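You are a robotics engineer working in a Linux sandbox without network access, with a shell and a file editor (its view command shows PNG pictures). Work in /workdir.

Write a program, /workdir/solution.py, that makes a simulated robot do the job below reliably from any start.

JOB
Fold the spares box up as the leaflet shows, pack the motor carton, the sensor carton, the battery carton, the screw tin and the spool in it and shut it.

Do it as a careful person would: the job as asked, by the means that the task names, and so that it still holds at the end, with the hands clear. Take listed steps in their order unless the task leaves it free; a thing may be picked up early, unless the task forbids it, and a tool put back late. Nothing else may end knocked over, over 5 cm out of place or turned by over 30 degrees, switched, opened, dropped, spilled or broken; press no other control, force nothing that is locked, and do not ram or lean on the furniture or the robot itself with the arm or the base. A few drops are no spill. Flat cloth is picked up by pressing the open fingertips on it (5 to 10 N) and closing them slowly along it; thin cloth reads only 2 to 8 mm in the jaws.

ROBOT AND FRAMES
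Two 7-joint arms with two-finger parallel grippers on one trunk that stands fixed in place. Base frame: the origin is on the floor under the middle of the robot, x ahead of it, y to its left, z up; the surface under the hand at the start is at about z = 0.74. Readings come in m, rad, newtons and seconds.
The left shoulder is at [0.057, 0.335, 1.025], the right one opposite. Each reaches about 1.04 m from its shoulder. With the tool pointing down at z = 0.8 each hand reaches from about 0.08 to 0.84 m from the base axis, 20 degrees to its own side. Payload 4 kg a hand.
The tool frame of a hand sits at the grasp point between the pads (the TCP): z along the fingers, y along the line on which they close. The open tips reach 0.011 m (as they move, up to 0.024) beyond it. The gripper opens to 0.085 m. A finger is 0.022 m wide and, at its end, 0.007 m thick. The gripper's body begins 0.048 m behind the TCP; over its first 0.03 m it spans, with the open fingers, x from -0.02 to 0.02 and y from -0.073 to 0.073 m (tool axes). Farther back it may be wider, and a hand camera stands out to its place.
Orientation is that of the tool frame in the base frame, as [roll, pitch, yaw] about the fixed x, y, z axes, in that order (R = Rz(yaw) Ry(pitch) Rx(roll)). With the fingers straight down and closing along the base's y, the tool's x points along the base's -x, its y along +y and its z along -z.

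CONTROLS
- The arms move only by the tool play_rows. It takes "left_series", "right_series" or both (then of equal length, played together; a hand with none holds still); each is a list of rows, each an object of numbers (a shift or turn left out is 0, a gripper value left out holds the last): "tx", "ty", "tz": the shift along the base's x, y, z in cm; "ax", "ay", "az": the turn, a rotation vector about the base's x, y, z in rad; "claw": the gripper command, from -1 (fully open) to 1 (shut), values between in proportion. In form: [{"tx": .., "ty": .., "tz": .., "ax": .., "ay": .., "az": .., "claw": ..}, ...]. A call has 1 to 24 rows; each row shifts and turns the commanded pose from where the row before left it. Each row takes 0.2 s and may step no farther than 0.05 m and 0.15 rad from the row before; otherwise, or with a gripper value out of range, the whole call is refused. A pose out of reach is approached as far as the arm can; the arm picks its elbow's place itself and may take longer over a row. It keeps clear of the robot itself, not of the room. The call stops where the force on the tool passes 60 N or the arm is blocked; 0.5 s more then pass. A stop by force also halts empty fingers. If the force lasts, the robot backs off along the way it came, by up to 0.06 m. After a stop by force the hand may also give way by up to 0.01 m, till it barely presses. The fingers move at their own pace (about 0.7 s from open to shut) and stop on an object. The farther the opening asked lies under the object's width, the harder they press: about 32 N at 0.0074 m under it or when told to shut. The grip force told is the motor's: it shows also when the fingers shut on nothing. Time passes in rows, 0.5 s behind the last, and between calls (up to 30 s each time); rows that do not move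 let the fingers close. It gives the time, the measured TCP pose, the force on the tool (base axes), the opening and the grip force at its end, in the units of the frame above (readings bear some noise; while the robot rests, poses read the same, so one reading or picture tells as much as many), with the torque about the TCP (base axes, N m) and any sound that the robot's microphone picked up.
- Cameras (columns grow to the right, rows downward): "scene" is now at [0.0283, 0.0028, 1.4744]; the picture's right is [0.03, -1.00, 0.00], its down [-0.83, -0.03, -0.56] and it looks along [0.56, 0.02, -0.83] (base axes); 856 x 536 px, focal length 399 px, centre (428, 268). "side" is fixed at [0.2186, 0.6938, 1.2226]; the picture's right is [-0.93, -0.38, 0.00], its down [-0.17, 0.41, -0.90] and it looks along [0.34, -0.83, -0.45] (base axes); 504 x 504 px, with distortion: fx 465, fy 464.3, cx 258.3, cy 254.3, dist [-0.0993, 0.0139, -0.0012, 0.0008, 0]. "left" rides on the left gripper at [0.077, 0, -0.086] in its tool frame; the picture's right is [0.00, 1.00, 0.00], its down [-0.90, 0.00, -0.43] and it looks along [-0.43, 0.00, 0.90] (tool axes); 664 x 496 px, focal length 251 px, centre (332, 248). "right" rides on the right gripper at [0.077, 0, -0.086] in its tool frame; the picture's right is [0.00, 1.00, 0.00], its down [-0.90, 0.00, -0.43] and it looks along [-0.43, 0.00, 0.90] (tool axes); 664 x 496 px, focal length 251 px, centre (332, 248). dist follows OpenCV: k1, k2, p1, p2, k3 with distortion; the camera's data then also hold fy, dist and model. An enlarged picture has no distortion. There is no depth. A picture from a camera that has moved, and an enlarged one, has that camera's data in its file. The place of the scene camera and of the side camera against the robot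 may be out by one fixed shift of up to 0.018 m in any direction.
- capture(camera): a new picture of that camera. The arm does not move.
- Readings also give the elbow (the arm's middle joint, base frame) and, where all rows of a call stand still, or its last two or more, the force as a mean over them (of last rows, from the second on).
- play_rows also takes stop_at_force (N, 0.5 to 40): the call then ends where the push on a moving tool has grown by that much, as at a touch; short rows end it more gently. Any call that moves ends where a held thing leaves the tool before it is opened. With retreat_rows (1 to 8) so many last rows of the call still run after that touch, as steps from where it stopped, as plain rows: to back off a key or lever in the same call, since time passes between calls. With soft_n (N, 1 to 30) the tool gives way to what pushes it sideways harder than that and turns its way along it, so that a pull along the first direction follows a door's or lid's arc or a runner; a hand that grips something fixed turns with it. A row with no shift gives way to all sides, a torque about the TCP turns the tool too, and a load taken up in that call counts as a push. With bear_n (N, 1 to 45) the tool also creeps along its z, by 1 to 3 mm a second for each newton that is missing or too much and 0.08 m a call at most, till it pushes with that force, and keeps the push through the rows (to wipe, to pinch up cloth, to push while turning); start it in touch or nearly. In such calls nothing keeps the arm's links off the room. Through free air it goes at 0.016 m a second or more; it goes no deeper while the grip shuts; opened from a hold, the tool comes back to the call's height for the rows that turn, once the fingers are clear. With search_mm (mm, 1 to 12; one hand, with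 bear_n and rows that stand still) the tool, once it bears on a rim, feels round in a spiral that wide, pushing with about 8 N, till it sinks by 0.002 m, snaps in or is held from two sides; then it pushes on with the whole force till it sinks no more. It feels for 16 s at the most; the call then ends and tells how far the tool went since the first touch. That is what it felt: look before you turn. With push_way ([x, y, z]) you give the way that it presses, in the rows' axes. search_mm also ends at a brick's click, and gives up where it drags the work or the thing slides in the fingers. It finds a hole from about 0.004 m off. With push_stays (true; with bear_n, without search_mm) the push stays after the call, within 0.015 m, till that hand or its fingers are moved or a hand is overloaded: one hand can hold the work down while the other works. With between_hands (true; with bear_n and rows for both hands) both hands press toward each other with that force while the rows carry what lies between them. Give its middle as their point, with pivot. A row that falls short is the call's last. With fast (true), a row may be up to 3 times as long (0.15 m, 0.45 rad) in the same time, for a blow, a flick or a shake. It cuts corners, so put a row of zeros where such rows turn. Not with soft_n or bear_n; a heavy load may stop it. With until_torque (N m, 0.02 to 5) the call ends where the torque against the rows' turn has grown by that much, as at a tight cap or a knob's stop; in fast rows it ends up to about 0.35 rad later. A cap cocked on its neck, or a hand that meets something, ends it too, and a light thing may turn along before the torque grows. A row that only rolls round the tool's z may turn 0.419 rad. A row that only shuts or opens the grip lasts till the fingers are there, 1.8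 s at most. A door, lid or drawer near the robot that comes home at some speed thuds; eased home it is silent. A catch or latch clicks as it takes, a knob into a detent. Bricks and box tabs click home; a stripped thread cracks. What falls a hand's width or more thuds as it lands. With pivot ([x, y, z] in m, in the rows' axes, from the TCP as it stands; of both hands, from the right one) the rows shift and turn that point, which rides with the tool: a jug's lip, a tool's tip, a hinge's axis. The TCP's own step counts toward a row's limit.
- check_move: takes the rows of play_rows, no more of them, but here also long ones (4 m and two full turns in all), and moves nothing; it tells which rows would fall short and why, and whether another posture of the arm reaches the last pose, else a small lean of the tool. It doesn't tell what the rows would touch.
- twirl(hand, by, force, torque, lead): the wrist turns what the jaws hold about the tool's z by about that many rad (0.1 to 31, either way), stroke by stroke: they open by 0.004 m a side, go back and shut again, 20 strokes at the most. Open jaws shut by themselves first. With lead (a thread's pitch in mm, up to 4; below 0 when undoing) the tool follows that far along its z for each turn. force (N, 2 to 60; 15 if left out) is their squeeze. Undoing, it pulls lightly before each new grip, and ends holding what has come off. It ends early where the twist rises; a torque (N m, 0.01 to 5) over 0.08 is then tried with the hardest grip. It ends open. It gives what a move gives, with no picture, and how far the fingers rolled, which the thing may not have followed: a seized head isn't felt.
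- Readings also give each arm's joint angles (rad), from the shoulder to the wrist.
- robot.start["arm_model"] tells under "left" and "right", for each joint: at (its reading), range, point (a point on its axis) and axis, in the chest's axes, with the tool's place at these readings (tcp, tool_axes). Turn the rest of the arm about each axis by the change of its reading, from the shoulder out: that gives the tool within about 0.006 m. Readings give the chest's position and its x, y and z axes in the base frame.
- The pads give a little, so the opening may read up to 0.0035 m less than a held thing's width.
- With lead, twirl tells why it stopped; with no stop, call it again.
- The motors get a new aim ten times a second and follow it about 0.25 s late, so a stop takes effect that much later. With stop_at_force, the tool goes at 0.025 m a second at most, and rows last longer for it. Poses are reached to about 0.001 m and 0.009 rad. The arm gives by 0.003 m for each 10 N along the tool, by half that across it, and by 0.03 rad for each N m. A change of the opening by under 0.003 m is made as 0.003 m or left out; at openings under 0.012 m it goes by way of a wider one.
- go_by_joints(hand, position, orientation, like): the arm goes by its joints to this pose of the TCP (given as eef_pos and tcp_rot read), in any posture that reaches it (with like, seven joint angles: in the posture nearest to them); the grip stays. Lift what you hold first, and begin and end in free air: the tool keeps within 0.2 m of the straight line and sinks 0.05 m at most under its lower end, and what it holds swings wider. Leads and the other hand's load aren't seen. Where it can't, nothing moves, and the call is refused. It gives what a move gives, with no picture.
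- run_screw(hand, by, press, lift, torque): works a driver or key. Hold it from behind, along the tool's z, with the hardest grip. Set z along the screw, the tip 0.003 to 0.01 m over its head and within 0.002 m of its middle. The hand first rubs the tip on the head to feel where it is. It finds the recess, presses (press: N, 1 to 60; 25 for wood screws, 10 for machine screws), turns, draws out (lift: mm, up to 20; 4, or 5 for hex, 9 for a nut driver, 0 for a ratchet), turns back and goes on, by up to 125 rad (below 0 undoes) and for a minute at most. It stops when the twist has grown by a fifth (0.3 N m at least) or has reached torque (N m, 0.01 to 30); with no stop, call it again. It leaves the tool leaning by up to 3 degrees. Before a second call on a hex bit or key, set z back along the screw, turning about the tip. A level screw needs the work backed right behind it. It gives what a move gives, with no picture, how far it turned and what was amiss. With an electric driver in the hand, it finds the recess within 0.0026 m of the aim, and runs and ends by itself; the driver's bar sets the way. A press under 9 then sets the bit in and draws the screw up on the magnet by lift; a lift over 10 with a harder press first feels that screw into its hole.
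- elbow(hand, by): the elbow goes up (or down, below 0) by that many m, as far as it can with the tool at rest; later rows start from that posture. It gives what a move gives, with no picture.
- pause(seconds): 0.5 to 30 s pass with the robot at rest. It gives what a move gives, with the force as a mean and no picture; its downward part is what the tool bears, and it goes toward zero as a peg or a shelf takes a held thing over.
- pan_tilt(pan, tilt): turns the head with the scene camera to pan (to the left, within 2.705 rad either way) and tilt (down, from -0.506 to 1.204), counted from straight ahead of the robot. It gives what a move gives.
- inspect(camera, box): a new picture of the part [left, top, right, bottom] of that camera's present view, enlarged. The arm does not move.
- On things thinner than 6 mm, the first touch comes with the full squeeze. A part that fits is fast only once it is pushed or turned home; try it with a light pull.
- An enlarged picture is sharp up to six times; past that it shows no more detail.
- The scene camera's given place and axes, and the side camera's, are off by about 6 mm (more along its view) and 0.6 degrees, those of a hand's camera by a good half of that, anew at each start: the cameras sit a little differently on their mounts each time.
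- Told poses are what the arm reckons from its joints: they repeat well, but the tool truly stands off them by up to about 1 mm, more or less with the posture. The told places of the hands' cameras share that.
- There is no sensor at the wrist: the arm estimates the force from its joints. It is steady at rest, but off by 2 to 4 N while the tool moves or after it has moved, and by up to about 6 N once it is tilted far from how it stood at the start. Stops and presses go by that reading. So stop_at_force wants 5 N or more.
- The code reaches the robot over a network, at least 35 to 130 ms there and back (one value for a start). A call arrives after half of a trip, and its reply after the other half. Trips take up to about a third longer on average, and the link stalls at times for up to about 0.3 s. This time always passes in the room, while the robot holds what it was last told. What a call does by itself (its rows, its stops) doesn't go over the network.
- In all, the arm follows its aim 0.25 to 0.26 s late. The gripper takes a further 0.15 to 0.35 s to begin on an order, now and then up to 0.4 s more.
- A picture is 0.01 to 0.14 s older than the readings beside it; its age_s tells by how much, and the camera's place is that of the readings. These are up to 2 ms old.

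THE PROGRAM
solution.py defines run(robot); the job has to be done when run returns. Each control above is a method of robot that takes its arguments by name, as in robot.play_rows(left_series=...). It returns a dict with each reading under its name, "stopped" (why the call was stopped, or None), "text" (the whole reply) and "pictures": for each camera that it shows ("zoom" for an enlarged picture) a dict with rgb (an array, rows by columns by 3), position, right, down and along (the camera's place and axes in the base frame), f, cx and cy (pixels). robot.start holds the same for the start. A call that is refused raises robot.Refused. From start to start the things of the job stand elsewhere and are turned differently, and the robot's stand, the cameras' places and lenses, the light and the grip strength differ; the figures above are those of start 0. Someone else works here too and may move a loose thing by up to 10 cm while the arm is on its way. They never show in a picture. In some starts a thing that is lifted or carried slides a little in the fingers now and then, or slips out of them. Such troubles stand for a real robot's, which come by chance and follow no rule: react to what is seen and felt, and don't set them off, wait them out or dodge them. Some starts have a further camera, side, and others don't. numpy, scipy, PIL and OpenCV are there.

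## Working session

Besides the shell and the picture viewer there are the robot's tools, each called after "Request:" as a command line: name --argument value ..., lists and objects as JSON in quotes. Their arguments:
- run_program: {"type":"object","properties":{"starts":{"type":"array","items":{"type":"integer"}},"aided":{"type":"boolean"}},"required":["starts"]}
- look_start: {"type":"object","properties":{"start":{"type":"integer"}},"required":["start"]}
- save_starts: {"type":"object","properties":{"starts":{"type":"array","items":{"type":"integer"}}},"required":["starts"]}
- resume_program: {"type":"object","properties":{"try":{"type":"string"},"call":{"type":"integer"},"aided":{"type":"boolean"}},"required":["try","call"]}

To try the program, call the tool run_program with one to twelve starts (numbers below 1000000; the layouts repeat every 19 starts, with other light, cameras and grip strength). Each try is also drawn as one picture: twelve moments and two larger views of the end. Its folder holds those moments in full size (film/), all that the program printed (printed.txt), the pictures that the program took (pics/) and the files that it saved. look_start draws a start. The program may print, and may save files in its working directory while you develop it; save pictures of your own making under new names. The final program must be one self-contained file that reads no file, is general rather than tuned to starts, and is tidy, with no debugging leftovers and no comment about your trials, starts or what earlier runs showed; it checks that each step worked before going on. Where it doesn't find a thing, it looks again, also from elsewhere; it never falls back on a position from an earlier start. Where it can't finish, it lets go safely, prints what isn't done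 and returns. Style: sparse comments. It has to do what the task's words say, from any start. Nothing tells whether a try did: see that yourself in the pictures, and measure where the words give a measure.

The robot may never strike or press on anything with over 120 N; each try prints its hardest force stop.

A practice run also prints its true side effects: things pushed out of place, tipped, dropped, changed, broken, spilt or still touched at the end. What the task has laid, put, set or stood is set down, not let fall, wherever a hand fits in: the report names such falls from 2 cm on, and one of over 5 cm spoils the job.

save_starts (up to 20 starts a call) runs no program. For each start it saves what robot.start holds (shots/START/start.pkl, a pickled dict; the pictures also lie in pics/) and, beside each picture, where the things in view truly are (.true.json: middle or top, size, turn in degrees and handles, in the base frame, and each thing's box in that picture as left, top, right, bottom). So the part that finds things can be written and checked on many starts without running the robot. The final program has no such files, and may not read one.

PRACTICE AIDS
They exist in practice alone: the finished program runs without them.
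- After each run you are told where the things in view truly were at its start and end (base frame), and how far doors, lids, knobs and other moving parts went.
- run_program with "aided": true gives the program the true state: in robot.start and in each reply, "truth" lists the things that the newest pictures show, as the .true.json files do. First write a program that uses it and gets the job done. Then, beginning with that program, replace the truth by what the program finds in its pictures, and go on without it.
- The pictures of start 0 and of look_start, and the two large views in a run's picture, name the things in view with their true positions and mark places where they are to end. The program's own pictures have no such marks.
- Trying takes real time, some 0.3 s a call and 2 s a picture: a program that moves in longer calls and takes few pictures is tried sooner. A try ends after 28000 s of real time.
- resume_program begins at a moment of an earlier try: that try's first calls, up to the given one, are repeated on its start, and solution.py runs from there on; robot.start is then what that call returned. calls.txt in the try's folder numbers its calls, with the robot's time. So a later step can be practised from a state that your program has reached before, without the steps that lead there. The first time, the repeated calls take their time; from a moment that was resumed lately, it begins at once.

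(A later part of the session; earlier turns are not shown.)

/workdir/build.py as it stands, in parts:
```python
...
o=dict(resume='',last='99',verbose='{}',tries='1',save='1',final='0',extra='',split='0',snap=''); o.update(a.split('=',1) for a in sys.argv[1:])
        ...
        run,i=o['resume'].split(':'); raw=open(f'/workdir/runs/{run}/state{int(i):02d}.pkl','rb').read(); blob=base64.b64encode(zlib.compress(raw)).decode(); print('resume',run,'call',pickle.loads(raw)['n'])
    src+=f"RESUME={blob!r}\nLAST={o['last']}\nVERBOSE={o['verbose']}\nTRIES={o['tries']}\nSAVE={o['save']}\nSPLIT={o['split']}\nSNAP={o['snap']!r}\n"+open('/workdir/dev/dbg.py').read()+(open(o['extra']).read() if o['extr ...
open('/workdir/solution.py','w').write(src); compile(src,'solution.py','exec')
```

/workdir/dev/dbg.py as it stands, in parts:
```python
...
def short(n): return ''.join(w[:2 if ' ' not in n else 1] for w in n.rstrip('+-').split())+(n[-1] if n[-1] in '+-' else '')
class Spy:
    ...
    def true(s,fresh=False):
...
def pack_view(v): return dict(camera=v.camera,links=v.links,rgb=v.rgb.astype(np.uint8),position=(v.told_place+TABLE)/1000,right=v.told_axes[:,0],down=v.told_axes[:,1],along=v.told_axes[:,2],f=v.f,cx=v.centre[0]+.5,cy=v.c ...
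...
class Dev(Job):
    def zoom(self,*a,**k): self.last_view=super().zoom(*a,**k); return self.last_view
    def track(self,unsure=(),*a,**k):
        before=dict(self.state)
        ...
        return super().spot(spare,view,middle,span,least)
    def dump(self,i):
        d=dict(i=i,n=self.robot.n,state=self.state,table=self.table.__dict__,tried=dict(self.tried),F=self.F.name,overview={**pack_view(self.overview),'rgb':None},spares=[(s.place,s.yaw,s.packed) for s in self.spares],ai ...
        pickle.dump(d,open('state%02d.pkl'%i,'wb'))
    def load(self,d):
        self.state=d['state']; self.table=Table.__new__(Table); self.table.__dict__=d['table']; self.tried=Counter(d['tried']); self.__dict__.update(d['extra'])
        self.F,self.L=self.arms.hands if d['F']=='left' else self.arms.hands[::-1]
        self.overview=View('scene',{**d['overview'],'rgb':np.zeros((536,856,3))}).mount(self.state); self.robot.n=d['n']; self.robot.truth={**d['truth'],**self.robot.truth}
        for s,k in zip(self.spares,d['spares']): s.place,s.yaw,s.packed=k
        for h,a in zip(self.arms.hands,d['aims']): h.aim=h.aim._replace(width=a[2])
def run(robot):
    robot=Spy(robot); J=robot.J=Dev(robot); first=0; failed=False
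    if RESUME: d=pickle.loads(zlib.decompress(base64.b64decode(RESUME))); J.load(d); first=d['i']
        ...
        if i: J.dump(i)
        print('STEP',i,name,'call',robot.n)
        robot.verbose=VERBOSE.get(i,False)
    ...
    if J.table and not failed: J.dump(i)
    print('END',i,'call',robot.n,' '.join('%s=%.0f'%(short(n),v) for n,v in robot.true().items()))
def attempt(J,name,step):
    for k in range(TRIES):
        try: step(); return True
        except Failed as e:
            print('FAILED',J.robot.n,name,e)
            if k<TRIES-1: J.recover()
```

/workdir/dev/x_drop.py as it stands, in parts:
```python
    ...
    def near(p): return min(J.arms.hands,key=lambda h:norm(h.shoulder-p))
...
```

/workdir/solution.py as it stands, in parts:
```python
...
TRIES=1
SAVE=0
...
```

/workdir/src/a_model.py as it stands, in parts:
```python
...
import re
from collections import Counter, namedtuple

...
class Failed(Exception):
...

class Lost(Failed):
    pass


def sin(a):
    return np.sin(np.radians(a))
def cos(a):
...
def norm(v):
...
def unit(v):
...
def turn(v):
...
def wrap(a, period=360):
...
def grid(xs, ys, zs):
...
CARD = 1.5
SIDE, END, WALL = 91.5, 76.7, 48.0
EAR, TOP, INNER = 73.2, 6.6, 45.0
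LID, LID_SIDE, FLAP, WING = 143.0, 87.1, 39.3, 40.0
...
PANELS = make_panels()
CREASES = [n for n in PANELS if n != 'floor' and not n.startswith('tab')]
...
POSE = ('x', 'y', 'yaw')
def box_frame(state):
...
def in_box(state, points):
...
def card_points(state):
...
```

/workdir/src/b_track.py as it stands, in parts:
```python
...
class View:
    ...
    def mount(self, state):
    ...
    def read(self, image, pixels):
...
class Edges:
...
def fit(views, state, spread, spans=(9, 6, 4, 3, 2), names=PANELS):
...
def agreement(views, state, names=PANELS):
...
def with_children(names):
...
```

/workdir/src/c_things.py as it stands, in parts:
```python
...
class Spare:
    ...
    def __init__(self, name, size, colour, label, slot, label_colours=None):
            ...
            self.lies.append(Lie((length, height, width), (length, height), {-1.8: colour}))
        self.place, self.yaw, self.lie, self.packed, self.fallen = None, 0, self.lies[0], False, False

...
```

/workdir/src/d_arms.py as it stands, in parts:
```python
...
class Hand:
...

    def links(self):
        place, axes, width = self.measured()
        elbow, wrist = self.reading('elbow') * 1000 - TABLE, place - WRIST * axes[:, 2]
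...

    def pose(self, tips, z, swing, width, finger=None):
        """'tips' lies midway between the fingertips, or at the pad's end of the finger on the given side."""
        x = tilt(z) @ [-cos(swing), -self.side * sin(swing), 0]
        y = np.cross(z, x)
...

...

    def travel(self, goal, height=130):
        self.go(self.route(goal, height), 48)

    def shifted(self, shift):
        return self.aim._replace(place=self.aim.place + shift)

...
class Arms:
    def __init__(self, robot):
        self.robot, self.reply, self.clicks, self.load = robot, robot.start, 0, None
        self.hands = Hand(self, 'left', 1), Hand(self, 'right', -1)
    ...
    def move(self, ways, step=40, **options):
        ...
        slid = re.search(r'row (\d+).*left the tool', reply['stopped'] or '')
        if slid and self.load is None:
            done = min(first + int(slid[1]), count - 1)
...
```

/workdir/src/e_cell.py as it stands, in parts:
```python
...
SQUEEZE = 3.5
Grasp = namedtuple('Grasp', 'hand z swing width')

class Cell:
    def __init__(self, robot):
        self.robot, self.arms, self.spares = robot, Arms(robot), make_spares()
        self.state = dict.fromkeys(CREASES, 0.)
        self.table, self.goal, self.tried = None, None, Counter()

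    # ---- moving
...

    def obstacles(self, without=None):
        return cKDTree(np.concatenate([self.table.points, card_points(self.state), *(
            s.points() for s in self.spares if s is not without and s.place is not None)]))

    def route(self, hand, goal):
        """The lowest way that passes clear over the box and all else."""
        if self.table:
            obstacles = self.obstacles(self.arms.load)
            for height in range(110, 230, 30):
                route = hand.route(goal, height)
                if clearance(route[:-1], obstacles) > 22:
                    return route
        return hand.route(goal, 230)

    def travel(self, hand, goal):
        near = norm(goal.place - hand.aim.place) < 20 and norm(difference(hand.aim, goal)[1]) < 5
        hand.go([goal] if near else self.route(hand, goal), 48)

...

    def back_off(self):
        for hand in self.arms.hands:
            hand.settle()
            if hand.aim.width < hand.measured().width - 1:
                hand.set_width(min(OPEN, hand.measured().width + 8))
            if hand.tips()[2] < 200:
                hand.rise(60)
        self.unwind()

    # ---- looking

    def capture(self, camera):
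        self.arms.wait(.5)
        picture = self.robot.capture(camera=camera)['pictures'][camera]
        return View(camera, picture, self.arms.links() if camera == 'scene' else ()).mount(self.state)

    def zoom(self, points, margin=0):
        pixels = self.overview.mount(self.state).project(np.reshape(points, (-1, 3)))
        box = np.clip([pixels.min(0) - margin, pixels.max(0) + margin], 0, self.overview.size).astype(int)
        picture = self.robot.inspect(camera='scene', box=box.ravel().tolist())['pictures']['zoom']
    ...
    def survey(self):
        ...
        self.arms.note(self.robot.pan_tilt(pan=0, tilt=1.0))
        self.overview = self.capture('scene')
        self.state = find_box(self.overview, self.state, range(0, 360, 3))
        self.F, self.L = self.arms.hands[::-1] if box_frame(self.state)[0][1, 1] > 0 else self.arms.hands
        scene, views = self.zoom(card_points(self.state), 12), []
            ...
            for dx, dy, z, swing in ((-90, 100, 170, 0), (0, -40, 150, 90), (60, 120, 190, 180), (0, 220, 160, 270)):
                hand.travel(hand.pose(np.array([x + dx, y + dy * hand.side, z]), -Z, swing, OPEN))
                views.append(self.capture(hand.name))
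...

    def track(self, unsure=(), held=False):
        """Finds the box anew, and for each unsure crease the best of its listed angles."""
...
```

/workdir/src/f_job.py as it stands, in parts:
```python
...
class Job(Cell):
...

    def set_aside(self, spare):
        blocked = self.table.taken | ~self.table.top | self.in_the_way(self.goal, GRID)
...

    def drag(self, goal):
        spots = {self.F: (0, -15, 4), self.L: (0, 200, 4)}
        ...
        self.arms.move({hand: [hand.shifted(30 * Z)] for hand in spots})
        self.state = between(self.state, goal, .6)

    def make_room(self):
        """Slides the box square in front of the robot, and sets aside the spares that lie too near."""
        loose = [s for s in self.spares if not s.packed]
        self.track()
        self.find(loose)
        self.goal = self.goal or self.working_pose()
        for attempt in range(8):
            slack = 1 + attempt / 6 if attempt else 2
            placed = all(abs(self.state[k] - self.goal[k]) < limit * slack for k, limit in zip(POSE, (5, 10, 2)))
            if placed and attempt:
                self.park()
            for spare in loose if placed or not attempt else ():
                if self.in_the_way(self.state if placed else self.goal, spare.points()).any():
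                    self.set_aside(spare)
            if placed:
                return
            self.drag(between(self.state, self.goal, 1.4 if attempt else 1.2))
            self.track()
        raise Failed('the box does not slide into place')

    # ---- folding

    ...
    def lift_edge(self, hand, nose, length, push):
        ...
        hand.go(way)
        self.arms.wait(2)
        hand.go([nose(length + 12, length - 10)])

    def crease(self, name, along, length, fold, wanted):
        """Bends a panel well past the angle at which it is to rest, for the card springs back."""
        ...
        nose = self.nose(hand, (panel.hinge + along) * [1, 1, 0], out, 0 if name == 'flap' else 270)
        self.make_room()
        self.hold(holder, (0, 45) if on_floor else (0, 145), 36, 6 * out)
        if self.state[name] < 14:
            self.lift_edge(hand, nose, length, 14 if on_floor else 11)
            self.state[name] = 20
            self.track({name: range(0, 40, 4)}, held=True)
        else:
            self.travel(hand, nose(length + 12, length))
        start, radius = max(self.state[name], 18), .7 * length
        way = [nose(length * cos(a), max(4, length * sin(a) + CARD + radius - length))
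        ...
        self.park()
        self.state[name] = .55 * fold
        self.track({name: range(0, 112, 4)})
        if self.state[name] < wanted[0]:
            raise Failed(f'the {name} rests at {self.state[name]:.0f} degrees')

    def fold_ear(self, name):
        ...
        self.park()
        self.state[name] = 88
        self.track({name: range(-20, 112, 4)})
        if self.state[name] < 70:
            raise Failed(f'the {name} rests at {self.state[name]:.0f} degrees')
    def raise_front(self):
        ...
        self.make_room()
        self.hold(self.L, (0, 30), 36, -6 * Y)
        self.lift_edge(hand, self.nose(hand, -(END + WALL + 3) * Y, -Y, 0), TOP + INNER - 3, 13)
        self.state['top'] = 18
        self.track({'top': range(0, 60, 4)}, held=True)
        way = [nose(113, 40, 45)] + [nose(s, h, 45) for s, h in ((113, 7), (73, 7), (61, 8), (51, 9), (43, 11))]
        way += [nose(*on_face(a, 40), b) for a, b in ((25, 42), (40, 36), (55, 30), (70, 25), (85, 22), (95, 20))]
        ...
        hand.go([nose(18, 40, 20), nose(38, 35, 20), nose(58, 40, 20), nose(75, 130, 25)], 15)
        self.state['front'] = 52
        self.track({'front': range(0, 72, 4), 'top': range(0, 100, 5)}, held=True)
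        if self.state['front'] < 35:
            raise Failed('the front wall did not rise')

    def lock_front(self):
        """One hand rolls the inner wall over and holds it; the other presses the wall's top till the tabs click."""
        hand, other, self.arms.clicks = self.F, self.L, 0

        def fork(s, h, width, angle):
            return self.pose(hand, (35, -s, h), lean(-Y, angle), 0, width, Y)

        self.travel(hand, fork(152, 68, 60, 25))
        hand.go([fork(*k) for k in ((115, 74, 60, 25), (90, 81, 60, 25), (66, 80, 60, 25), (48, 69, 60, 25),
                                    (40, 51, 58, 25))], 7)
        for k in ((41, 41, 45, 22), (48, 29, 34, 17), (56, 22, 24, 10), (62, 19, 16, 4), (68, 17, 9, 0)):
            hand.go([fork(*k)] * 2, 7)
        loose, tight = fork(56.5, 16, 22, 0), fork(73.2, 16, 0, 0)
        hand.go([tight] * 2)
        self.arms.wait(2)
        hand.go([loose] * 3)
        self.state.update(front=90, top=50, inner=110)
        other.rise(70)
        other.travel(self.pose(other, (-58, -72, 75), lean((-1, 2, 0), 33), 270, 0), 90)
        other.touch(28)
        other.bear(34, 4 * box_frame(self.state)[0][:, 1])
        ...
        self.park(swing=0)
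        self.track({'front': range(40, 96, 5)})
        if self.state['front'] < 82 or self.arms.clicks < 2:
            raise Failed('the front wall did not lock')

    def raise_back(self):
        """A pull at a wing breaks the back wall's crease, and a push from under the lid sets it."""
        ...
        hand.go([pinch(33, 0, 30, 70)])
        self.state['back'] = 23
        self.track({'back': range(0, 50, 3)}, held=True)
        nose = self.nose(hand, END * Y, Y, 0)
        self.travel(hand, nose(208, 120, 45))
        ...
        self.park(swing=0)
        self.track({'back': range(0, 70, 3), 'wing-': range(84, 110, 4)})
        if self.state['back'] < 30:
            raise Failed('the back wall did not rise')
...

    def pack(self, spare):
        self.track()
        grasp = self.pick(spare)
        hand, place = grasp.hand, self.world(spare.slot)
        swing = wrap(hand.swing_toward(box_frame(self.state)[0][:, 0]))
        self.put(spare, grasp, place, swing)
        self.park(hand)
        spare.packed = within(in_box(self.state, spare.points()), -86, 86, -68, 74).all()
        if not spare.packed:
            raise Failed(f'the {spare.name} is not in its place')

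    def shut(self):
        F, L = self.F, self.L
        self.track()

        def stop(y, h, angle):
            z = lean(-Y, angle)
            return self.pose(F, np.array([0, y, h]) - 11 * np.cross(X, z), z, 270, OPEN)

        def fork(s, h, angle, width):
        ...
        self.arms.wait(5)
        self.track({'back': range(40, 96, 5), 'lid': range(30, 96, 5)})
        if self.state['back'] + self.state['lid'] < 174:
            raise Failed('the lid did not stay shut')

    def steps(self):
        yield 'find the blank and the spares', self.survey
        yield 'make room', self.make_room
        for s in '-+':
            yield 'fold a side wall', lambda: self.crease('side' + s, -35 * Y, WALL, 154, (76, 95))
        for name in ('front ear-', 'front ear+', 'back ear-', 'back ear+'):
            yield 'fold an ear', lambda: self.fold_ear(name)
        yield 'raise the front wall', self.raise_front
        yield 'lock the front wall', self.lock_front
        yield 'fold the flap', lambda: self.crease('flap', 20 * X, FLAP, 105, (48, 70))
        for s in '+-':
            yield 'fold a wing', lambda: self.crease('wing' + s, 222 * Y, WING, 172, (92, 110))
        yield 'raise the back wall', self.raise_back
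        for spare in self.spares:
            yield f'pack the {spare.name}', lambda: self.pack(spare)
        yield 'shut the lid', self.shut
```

```bash
cd /workdir && python3 - <<'E'
def edit(p):
    global s,path
    path=p; s=open(p).read()
def rep(a,b):
    global s
    assert s.count(a)==1,(a,s.count(a)); s=s.replace(a,b); open(path,'w').write(s)
def span(a,b,new):
    global s
    i=s.index(a); j=s.index(b,i) if b else len(s); s=s[:i]+new+s[j:]; open(path,'w').write(s)

edit('src/a_model.py')
rep('''class Lost(Failed):
    pass


''','')
rep('from collections import Counter, namedtuple','from collections import namedtuple\nfrom functools import partial')

edit('src/d_arms.py')
span('    def travel(self, goal, height=130)','    def shifted','')
rep('self.robot, self.reply, self.clicks, self.load = robot, robot.start, 0, None','self.robot, self.reply, self.clicks, self.grasp = robot, robot.start, 0, None')
rep('if slid and self.load is None','if slid and not self.grasp')

edit('src/e_cell.py')
rep("Grasp = namedtuple('Grasp', 'hand z swing width')","Grasp = namedtuple('Grasp', 'spare hand z swing width handy')")
rep('''        self.state = dict.fromkeys(CREASES, 0.)
        self.table, self.goal, self.tried = None, None, Counter()
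''','''        self.state, self.unsure = {}, {}
        self.F = self.L = self.overview = self.table = self.goal = None
''')
span('    def obstacles(self','    def travel(self','''    def obstacles(self, without=None):
        spares = [s.points() for s in self.spares if s is not without]
        return cKDTree(np.concatenate([self.table.points, card_points(self.state), *spares]))

    def route(self, hand, goal):
        """The lowest way that passes clear over the box and all else."""
        if not self.table:
            return hand.route(goal, 130)
        load = self.arms.grasp and self.arms.grasp.spare
        obstacles = self.obstacles(load)
        for height in range(80 if load else 110, 230, 30):
            route = hand.route(goal, height)
            if clearance(route[:-1], obstacles) > 22:
                return route
        return hand.route(goal, 230)

''')
span('    def back_off(self','    # ---- looking','''    def back_off(self):
        """Lets go of all, draws the fingers out along themselves, and parks."""
        for hand in self.arms.hands:
            hand.settle()
        if self.arms.grasp:
            self.put_back()
        for hand in self.arms.hands:
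            if hand.aim.width < hand.measured().width - .5:
                hand.set_width(min(OPEN, hand.measured().width + 8))
            if hand.tips()[2] < 200:
                hand.go([hand.shifted(-50 * hand.aim.axes[:, 2])], 20)
        self.unwind()

    def recover(self):
        self.back_off()
        if self.table:
            self.track(self.unsure)

''')
rep('''        self.overview = self.capture('scene')
        self.state = find_box(self.overview, self.state, range(0, 360, 3))
''','''        self.overview = self.capture('scene')
        self.state = find_box(self.overview.mount({}), dict.fromkeys(CREASES, 0.), range(0, 360, 3))
''')
rep("hand.travel(hand.pose(np.array([x + dx, y + dy * hand.side, z]), -Z, swing, OPEN))","self.travel(hand, hand.pose(np.array([x + dx, y + dy * hand.side, z]), -Z, swing, OPEN))")
span('    def track(self',None,'''    def refine(self, state, unsure, held):
        sure = [n for n in PANELS if n not in with_children(unsure)]
        extremes = [{**state, **{n: angles[i] for n, angles in unsure.items()}} for i in (0, -1)]
        view = self.zoom(np.concatenate([card_points(s) for s in extremes]), 10)
        state = fit([view], state, dict(x=4, y=4, yaw=1) if held else dict(x=10, y=10, yaw=3), (18, 10, 6, 3), sure)
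        for name, angles in unsure.items():
            state = scan([view], state, [{name: a} for a in angles])
        state = fit([view], state, {**dict(x=2, y=2, yaw=.7), **dict.fromkeys(unsure, 3)}, (4, 3, 2))
        return agreement([view], state), state

    def track(self, unsure=(), held=False):
        """Finds the box anew, and for each unsure crease the best of its listed angles."""
        score, state = self.refine(self.state, dict(unsure), held)
        if score < .5 and not held:
            self.park()
            guess = find_box(self.capture('scene'), self.state, self.state['yaw'] + np.arange(-60, 61, 3))
            score, state = max((score, state), self.refine(guess, dict(unsure), held), key=lambda o: o[0])
        if score < .33:
            raise Failed('the box is not where it was')
        self.state = state

    def look_down(self, middle):
        hand = min(self.arms.hands, key=lambda h: norm(h.shoulder - middle))
        way = (hand.shoulder - middle) * [1, 1, 0]
        tips = middle + unit(way) * max(norm(way) - 640, 30) + 110 * Z
        hand.go(self.route(hand, hand.pose(tips, -Z, hand.swing_toward(-way), OPEN))[:-1], 48)
        view = self.capture(hand.name)
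        self.park(hand)
        return view

    def searches(self, spares):
        """Views with the middles of their parts of the table: first where the spares were, then all over."""
        tiles = [np.array([x, y, 0.]) for x in (680, 400) for y in (0, 270, -270)]
        for middle in [s.place * [1, 1, 0] for s in spares if s.place is not None]:
            yield self.look_down(middle), middle
        for middle in tiles:
            yield self.zoom(middle + grid([-180, 180], [-180, 180], 0)), middle
        for middle in tiles:
            yield self.look_down(middle), middle

    def find(self, spares):
        known = [s for s in spares if s.place is not None]
        view = self.zoom([s.place + grid([-130, 130], [-130, 130], 0) for s in known]) if known else None
        missing = [s for s in spares if s not in known or not any(self.spot(s, view, s.place, span, .5)
                                                                  for span in (4, 105))]
        for view, middle in self.searches(missing) if missing else ():
            missing = [s for s in missing if not self.spot(s, view, middle, 150, .52)]
            if not missing:
                break
        if missing:
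            raise Failed(f'the {missing[0].name} is not in view')

    def spot(self, spare, view, middle, span, least):
        match = spare.match(view, middle, span)
        if match.score > least:
            _, spare.place, spare.yaw, spare.lie = match
            spare.place[2] = 2 * CARD * (norm(card_points(self.state) - spare.place).min() < 10)
        return match.score > least

    # ---- picking and placing

    def grasp_pose(self, grasp, place, gap):
        tips = place + Z * (3.5 + 11 * norm(grasp.z[:2])) + grasp.z * [1, 1, 0] * grasp.spare.lie.height / 3
        return grasp.hand.pose(tips, grasp.z, grasp.swing, grasp.width)._replace(width=grasp.width + gap)

    def grasps(self, spare):
        """A handy grasp is one with which the spare can go into the box."""
        for hand in self.arms.hands:
            inward = (hand.shoulder - spare.place) * [1, 1, 0]
            for angle in range(0, 360, 30 if spare.lie.round else 90):
                way = turn(Z * (spare.yaw + angle)) @ X
                swing, width = hand.swing_toward(way), spare.lie.length if angle % 180 else spare.lie.width
                for pitch in (0, 5, 10, 15, 20, 30, 40) if -15 < swing < 300 else ():
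                    z = lean(inward if pitch < 20 else way * (way @ inward), pitch)
                    yield Grasp(spare, hand, z, swing, width, pitch <= 20 and width == spare.lie.width)

    def plan_grasp(self, spare):
        obstacles, options = self.obstacles(spare), []
        for grasp in self.grasps(spare):
            pose = self.grasp_pose(grasp, spare.place, 12)
            poses = [pose._replace(place=pose.place + Z * z) for z in (0, 35, 75)]
            room = clearance(poses, obstacles)
            if room > -1 and all(map(grasp.hand.reaches, poses)):
                slant = 12 * norm(grasp.z[:2]) + 30 * abs(pose.axes[2, 1])
                options.append((min(room, 12) + 8 * grasp.handy - slant - abs(grasp.swing) / 100
                                - norm(spare.place - grasp.hand.shoulder) / 100, grasp))
        return max(options, key=lambda o: o[0])[1] if options else None

    def pick(self, spare):
        for _ in range(3):
            grasp, place, yaw = self.plan_grasp(spare), spare.place, spare.yaw
            if not grasp:
                raise Failed(f'the fingers cannot get at the {spare.name}')
            hand, pose = grasp.hand, self.grasp_pose(grasp, place, 12)
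            self.travel(hand, pose._replace(place=pose.place + 70 * Z))
            view, height = self.capture(hand.name), spare.lie.height
            if self.spot(spare, view, place, 8, .4) and spare.lie.height == height:
                break
            self.park(hand)
            if not self.spot(spare, view, place, 110, .5):
                raise Failed(f'the {spare.name} is not under the hand')
        else:
            raise Failed(f'the {spare.name} does not stay put')
        grasp = grasp._replace(swing=grasp.swing + hand.side * wrap(spare.yaw - yaw, 180))
        pose = self.grasp_pose(grasp, spare.place, 12)
        hand.go([pose._replace(place=pose.place + Z * z) for z in (70, 26)])
        if hand.go([pose], stop_at_force=8)['stopped']:
            raise Failed(f'the fingers met something beside the {spare.name}')
        hand.set_width(grasp.width - SQUEEZE)
        if abs(hand.measured().width - grasp.width + 1.5) > 3 or not hand.holds():
            raise Failed(f'the {spare.name} is not in the fingers')
        self.arms.grasp = grasp

    def put(self, place, swing=None):
        """Sets the held spare down with its middle at 'place'; the hand pitches as it did in picking it."""
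        grasp = self.arms.grasp
        spare, hand = grasp.spare, grasp.hand
        pitch = np.degrees(np.arcsin(-grasp.z @ hand.heading(grasp.swing)))
        swing = grasp.swing if swing is None else swing + 180 * (pitch < -8)
        grasp = grasp._replace(swing=swing, z=lean(hand.heading(swing), pitch))
        goal = self.grasp_pose(grasp, place, -SQUEEZE)
        self.travel(hand, goal._replace(place=goal.place + 62 * Z))
        seen = spare.match(self.capture(hand.name), place + 62 * Z, 25)
        if not hand.holds():
            raise Failed(f'the {spare.name} slipped out')
        if seen.score > .35:
            error = 0 if spare.lie.round else wrap(hand.swing_toward(turn(Z * seen.yaw) @ X) - swing, 90)
            goal = self.grasp_pose(grasp._replace(swing=swing - error), 2 * place + 62 * Z - seen.place, -SQUEEZE)
        hand.go([goal._replace(place=goal.place + Z * z) for z in (62, 28)])
        self.release(36)
        spare.place = place
        if not self.spot(spare, self.capture(hand.name), place, 25, .35):
            spare.fallen = True
            raise Failed(f'the {spare.name} is not where it was put')

    def release(self, depth):
        hand, width = self.arms.grasp.hand, self.arms.grasp.width
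        hand.touch(depth, 5)
        hand.go([hand.shifted(.7 * Z)])
        self.arms.grasp = None
        hand.set_width(width + 6)
        hand.go([hand.shifted(-25 * hand.aim.axes[:, 2]), hand.shifted(85 * Z)])

    def put_back(self):
        spare, hand = self.arms.grasp[:2]
        if hand.holds():
            self.put(spare.place)
        else:
            self.arms.grasp, spare.fallen, spare.place = None, True, hand.tips() * [1, 1, 0]
''')

edit('src/d_arms.py')
rep('''    def links(self):
        place''','''    def holds(self):
        return self.reading('finger_force') > 5

    def links(self):
        place''')
rep('''    def pose(self, tips, z, swing''','''    def heading(self, swing):
        return np.array([-cos(swing), -self.side * sin(swing), 0])

    def pose(self, tips, z, swing''')
rep("x = tilt(z) @ [-cos(swing), -self.side * sin(swing), 0]","x = tilt(z) @ self.heading(swing)")

edit('src/f_job.py')
span('    def set_aside','    def drag','''    def set_aside(self):
        spare, hand = self.arms.grasp[:2]
        blocked = self.table.taken | ~self.table.top | self.in_the_way(self.goal, GRID)
        blocked |= silhouette(self.overview, box_shapes(self.state) + [s.points() for s in self.spares if s is not spare])
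        room = np.minimum(free_distance(blocked), 60)
        room -= 10 * (abs(GRID[0, :, 1, None] - self.table.seams) < 35).any(1)
        span = norm((GRID - hand.shoulder)[..., :2])
        score = room - norm(GRID - spare.place) / 40 - 100 * (abs(span - 500) > 180)
        self.put(GRID[np.unravel_index(score.argmax(), score.shape)])
        self.park(hand)

''')
rep('''        self.state = between(self.state, goal, .6)
''','''        self.state = between(self.state, goal, .6)
        self.track()
''')
span('    def make_room','    # ---- folding','''    def make_room(self):
        """Slides the box square in front of the robot, and sets aside the spares that lie too near."""
        self.track()
        self.find(self.spares)
        self.goal = self.goal or self.working_pose()
        for attempt in range(8):
            slack = 1 + attempt / 6 if attempt else 2
            placed = all(abs(self.state[k] - self.goal[k]) < limit * slack for k, limit in zip(POSE, (5, 10, 2)))
            if placed and attempt:
                self.park()
            for spare in self.spares if placed or not attempt else ():
                if self.in_the_way(self.state if placed else self.goal, spare.points()).any():
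                    self.pick(spare)
                    self.set_aside()
            if placed:
                return
            self.drag(between(self.state, self.goal, 1.4 if attempt else 1.1))
        raise Failed('the box does not slide into place')

''')
rep('''    def crease(self, name, along, length, fold, wanted):''','''    def crease(self, name, along, length, fold, least):''')
rep('''        self.make_room()
        self.hold(holder, (0, 45) if on_floor else (0, 145), 36, 6 * out)
        if self.state[name] < 14:
            self.lift_edge(hand, nose, length, 14 if on_floor else 11)
            self.state[name] = 20
            self.track({name: range(0, 40, 4)}, held=True)
''','''        self.make_room()
        self.unsure = {name: range(0, 112, 4)}
        self.hold(holder, (0, 45) if on_floor else (0, 145), 36, 6 * out)
        if self.state[name] < 14:
            self.lift_edge(hand, nose, length, 14 if on_floor else 11)
            self.track({name: range(0, 40, 4)}, held=True)
            if self.state[name] < 10:
                raise Failed(f'the {name} did not lift')
''')
rep('''        self.state[name] = .55 * fold
        self.track({name: range(0, 112, 4)})
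        if self.state[name] < wanted[0]:
''','''        self.track(self.unsure)
        if self.state[name] < least:
''')
rep('''        self.make_room()
        self.hold(holder, 79''','''        self.make_room()
        self.unsure = {name: range(-20, 112, 4)}
        self.hold(holder, 79''')
rep('''        self.state[name] = 88
        self.track({name: range(-20, 112, 4)})
''','''        self.track(self.unsure)
''')
rep('''        self.hold(self.L, (0, 30), 36, -6 * Y)
        self.lift_edge(hand, self.nose(hand, -(END + WALL + 3) * Y, -Y, 0), TOP + INNER - 3, 13)
        self.state['top'] = 18
        self.track({'top': range(0, 60, 4)}, held=True)
''','''        self.unsure = {'front': range(0, 72, 4), 'top': range(0, 100, 5)}
        self.hold(self.L, (0, 30), 36, -6 * Y)
        if self.state['front'] + self.state['top'] < 12:
            self.lift_edge(hand, self.nose(hand, -(END + WALL + 3) * Y, -Y, 0), TOP + INNER - 3, 13)
            self.track({'top': range(0, 60, 4)}, held=True)
''')
rep("        way = [nose(113, 40, 45)] + [nose","        self.travel(hand, nose(190, 40, 45))\n        way = [nose(190, 40, 45), nose(113, 40, 45)] + [nose") if 0 else None
rep('''        self.state['front'] = 52
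        self.track({'front': range(0, 72, 4), 'top': range(0, 100, 5)}, held=True)
''','''        self.track(self.unsure, held=True)
''')
rep("other.travel(self.pose(other, (-58, -72, 75), lean((-1, 2, 0), 33), 270, 0), 90)","other.go(other.route(self.pose(other, (-58, -72, 75), lean((-1, 2, 0), 33), 270, 0), 90), 48)")
rep('''        self.make_room()
        self.hold(self.F, (25, 25), 30, angle=24)
''','''        self.make_room()
        self.unsure = {'back': range(0, 70, 3), 'wing-': range(84, 110, 4)}
        self.hold(self.F, (25, 25), 30, angle=24)
''')
rep("        self.state['back'] = 23\n","")
rep("        self.track({'back': range(0, 70, 3), 'wing-': range(84, 110, 4)})\n","        self.track(self.unsure)\n")
span('    def pack(self','    def shut','''    def pack(self, spare):
        self.track()
        self.find([spare])
        self.pick(spare)
        if not self.arms.grasp.handy:
            self.set_aside()
            self.pick(spare)
        hand, width = self.arms.grasp.hand, self.arms.grasp.hand.aim.width
        swing = wrap(hand.swing_toward(box_frame(self.state)[0][:, 0]))
        if within(in_box(self.state, spare.place), -600, -100, 70, 600):
            beside_lid = self.world([-150, 35, 80])
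            self.travel(hand, hand.pose(beside_lid, lean((hand.shoulder - beside_lid) * [1, 1, 0], 15), swing, width))
        self.put(self.world(spare.slot), swing)
        self.park(hand)
        spare.packed = within(in_box(self.state, spare.points()), -90, 90, -72, 76).all()
        if not spare.packed:
            raise Failed(f'the {spare.name} is not in its place')

''')
span('    def steps(self',None,'''    def steps(self):
        yield 'find the blank and the spares', self.survey
        yield 'make room', self.make_room
        for s, where in zip('-+', ('far', 'near')):
            yield f'fold the {where} side wall', partial(self.crease, 'side' + s, -35 * Y, WALL, 154, 76)
        for name in ('front ear', 'back ear'):
            for s, where in zip('-+', ('far', 'near')):
                yield f'fold the {where} {name}', partial(self.fold_ear, name + s)
        yield 'raise the front wall', self.raise_front
        yield 'lock the front wall', self.lock_front
        yield 'fold the flap', partial(self.crease, 'flap', 20 * X, FLAP, 105, 48)
        for s, where in zip('+-', ('near', 'far')):
            yield f'fold the {where} wing', partial(self.crease, 'wing' + s, 222 * Y, WING, 172, 92)
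        yield 'raise the back wall', self.raise_back
        for spare in self.spares:
            yield f'pack the {spare.name}', partial(self.pack, spare)
        yield 'shut the lid', self.shut
''')

edit('dev/dbg.py')
span('    def track(self,unsure','    def dump','''    def refine(self,before,unsure,held):
        sc,s=super().refine(before,unsure,held); T=self.robot.true(); Fr=self.robot.true(True)
        if unsure or sc<.5 or T and max(abs(s['x']-T['x']),abs(s['y']-T['y']))>2 or norm([s['x']-before['x'],s['y']-before['y']])>8:
            print(' T',self.robot.n,'%.0f %.0f %.1f'%(s['x'],s['y'],s['yaw']),'e %.1f %.1f %.1f'%(s['x']-T['x'],s['y']-T['y'],wrap(s['yaw']-T['yaw'])) if T else '','a%.2f'%sc,' '.join('%s=%.0f(%s%.0f)'%(short(n),s[n],'' if n in Fr else '~',T.get(n,-99)) for n in unsure))
        if SAVE: pickle.dump(dict(view=pack_view(self.last_view),before=before,after=s,unsure=unsure,truth=T,fresh=Fr),open('t%04d.pkl'%self.robot.n,'wb'))
        return sc,s
    def spot(self,spare,view,middle,span,least):
        got=[]; m=spare.match; spare.match=lambda *a:(got.append(m(*a)),got[-1])[1]
        try: r=super().spot(spare,view,middle,span,least)
        finally: del spare.match
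        score,place,yaw,lie=got[0]; t=self.robot.truth.get(spare.name); err=(place-np.array(t['centre'])*1000)[:2] if t else np.zeros(2)
        if (score<.58 or norm(err)>3) and (r or span<150 or norm(err)<5): print(' S',self.robot.n,spare.name[:6],view.camera,span,'%.2f'%score,place.round().astype(int),'lie',spare.lies.index(lie),'e',err,'%.0f'%(0 if lie.round or not t else wrap(yaw-t['yaw'],180)))
        if SAVE and score<.55 and span<150: pickle.dump(dict(view=pack_view(view),state=self.state,name=spare.name,middle=middle,span=span,truth=t),open('s%04d.pkl'%self.robot.n,'wb'))
        return r
''')
rep("tried=dict(self.tried),","")
rep(" self.tried=Counter(d['tried']);","")
rep("[(s.place,s.yaw,s.packed) for s in self.spares]","[(s.place,s.yaw,s.packed,s.lies.index(s.lie),s.fallen) for s in self.spares]")
rep("s.place,s.yaw,s.packed=k","s.place,s.yaw,s.packed,n,s.fallen=(*k,0,False)[:5]; s.lie=s.lies[n]")
rep("if k in('goal',)","if k in('goal','unsure')")
span("def attempt(J",None,'''def attempt(J,name,step):
    for k in range(TRIES):
        try:
            if k: J.recover()
            step(); return True
        except (Failed,J.robot.Refused) as e:
            print('FAILED',J.robot.n,name,':',str(e)[:200]); J.fails.append('%d %s: %s'%(J.robot.n,name,str(e)[:70]))
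''')
rep("first=0; failed=False","first=0; failed=False; J.fails=[]")
rep("print('STEP',i,name,'call',robot.n)","print('#',i,name[-12:],robot.n)")
rep("for n,v in robot.true().items()))","for n,v in robot.true().items()),*J.fails,sep=' | ' if 0 else ' ')")
E
grep -n "Counter\|tried\|Lost\|\.load\b\|\.travel(" src/*.py | grep -v "self.travel" ; python3 build.py tries=3
```

```text
(no output)
```

```bash
cd /workdir && cat > dev/ed.py <<'E'
def edit(p):
    global s,path
    path='/workdir/'+p; s=open(path).read()
def rep(a,b):
    global s
    assert s.count(a)==1,(a,s.count(a)); s=s.replace(a,b); open(path,'w').write(s)
def span(a,b,new):
    global s
    i=s.index(a); j=s.index(b,i) if b else len(s); s=s[:i]+new+s[j:]; open(path,'w').write(s)
E
cat > src/g_run.py <<'E'
def attempt(job, name, step):
    for number in range(5):
        try:
            if number:
                job.recover()
            step()
            return True
        except (Failed, job.robot.Refused) as trouble:
            print(f'{name}: {trouble}')
    return False


def run(robot):
    job = Job(robot)
    steps = list(job.steps())
    while steps and attempt(job, *steps[0]):
        steps.pop(0)
    if steps:
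        job.let_go()
        print('not done:', ', '.join(name for name, _ in steps))
E
python3 - <<'E'
exec(open('/workdir/dev/ed.py').read())
edit('src/e_cell.py')
rep('''        tips = middle + unit(way) * max(norm(way) - 640, 30) + 110 * Z
        hand.go(self.route(hand, hand.pose(tips, -Z, hand.swing_toward(-way), OPEN))[:-1], 48)
''','''        far = ramp(norm(way), 450, 600)
        tips = middle + unit(way) * max(norm(way) - 700, 30 + 60 * far) + 110 * Z
        hand.go(self.route(hand, hand.pose(tips, lean(way, 20 * far), hand.swing_toward(-way), OPEN))[:-1], 48)
''')
rep('''    # ---- looking
''','''    def let_go(self):
        for way_out in (self.back_off, lambda: self.arms.grasp and self.release(250), self.back_off):
            try:
                way_out()
            except (Failed, self.robot.Refused) as trouble:
                print(f'letting go: {trouble}')

    # ---- looking
''')
edit('src/c_things.py')
rep("self.place, self.yaw, self.lie, self.packed, self.fallen = None, 0, self.lies[0], False, False","self.place, self.yaw, self.lie, self.fallen = None, 0, self.lies[0], False")
edit('dev/dbg.py')
rep("(s.place,s.yaw,s.packed,","(s.place,s.yaw,0,"); rep("s.place,s.yaw,s.packed,n","s.place,s.yaw,_,n")
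edit('src/f_job.py')
rep('''    def pack(self, spare):
        self.track()
        self.find([spare])
''','''    def packed(self, spare):
        return within(in_box(self.state, spare.points()), -SIDE - 2, SIDE + 2, -END, END + 2).all()

    def pack(self, spare):
        self.track()
        self.find([spare])
        if self.packed(spare) and not self.plan_grasp(spare):
            return
''')
rep('''        spare.packed = within(in_box(self.state, spare.points()), -90, 90, -72, 76).all()
        if not spare.packed:
            raise Failed(f'the {spare.name} is not in its place')
''','''        if not self.packed(spare):
            raise Failed(f'the {spare.name} is not in the box')

    def check_contents(self):
        self.track()
        self.find(self.spares)
        for spare in self.spares:
            if not self.packed(spare):
                self.pack(spare)
''')
rep("        yield 'shut the lid'","        yield 'check the contents', self.check_contents\n        yield 'shut the lid'")
span('    def raise_back','        nose = self.nose(hand, END * Y','''    def pull_wing(self):
        """A pull at a wing breaks the back wall's crease rather than the lid's."""
        hand, start, slope = self.L, self.state['back'], np.tan(np.radians(self.state['wing-'] - 90))

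        def pinch(back, lid, width, away=0):
            twist = turn(X * (back + lid))
            z = twist @ unit(lean(Y, 30) + cos(30) * slope * -X)
            s, h = on_face(back, WALL, 0)
            tips = np.array([0, END + s, h]) + twist @ [11 * slope - LID_SIDE, 90, 11] - z * away
            return self.pose(hand, tips, z, 270, 0)._replace(width=width)

        self.travel(hand, pinch(start, 0, 30, 70))
        hand.go([pinch(start, 0, 30)])
        hand.set_width(0)
        if hand.measured().width < .5:
            raise Failed('the wing is not in the fingers')
        hand.go([pinch(back, lid, 0) for back, lid in ((10, 0), (20, -2), (35, -4), (50, -6), (62, -8))], 8)
        self.arms.wait(7)
        hand.go([pinch(back, lid, 0) for back, lid in ((50, -4), (40, -2), (33, 0))], 10)
        hand.set_width(30)
        hand.go([pinch(33, 0, 30, 70)])
        self.track({'back': range(0, 50, 3)}, held=True)
        if self.state['back'] < 14:
            raise Failed('the back wall did not lift')

    def raise_back(self):
        hand = self.L
        self.make_room()
        self.unsure = {'back': range(0, 70, 3), 'wing-': range(84, 110, 4)}
        self.hold(self.F, (25, 25), 30, angle=24)
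        if self.state['back'] < 14:
            self.pull_wing()
''')
span('    def lock_front','        self.arms.wait(2)\n        hand.go([loose]','''    def lock_front(self):
        """One hand rolls the inner wall over and holds it; the other presses the wall's top till the tabs click."""
        hand, other, standing = self.F, self.L, self.state['front'] > 82

        def fork(s, h, width, angle):
            return self.pose(hand, (35, -s, h), lean(-Y, angle), 0, width, Y)

        self.unsure = {'front': range(40, 96, 5)}
        if standing:
            self.lower(hand, fork(60, 16, 26, 0), 50)
        else:
            self.arms.clicks = 0
            self.travel(hand, fork(152, 68, 60, 25))
            hand.go([fork(*k) for k in ((115, 74, 60, 25), (90, 81, 60, 25), (66, 80, 60, 25), (48, 69, 60, 25),
                                        (40, 51, 58, 25))], 7)
            for k in ((41, 41, 45, 22), (48, 29, 34, 17), (56, 22, 24, 10), (62, 19, 16, 4), (68, 17, 9, 0)):
                hand.go([fork(*k)] * 2, 7)
        loose, tight = fork(56.5, 16, 22, 0), fork(73.2, 16, 0, 0)
        hand.go([tight] * 2)
''')
rep("        self.track({'front': range(40, 96, 5)})\n        if self.state['front'] < 82 or self.arms.clicks < 2:","        self.track(self.unsure)\n        if self.state['front'] < 82 or self.arms.clicks < 2 and not standing:")
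rep('''        F, L = self.F, self.L
        self.track()
''','''        F, L = self.F, self.L
        self.track()
        self.unsure = {'back': range(30, 96, 5), 'lid': range(0, 96, 5), 'flap': range(50, 96, 5)}
''')
rep("        self.track({'back': range(40, 96, 5), 'lid': range(30, 96, 5)})\n","        self.track(self.unsure)\n")
E
python3 build.py tries=3
```

```text
(no output)
```

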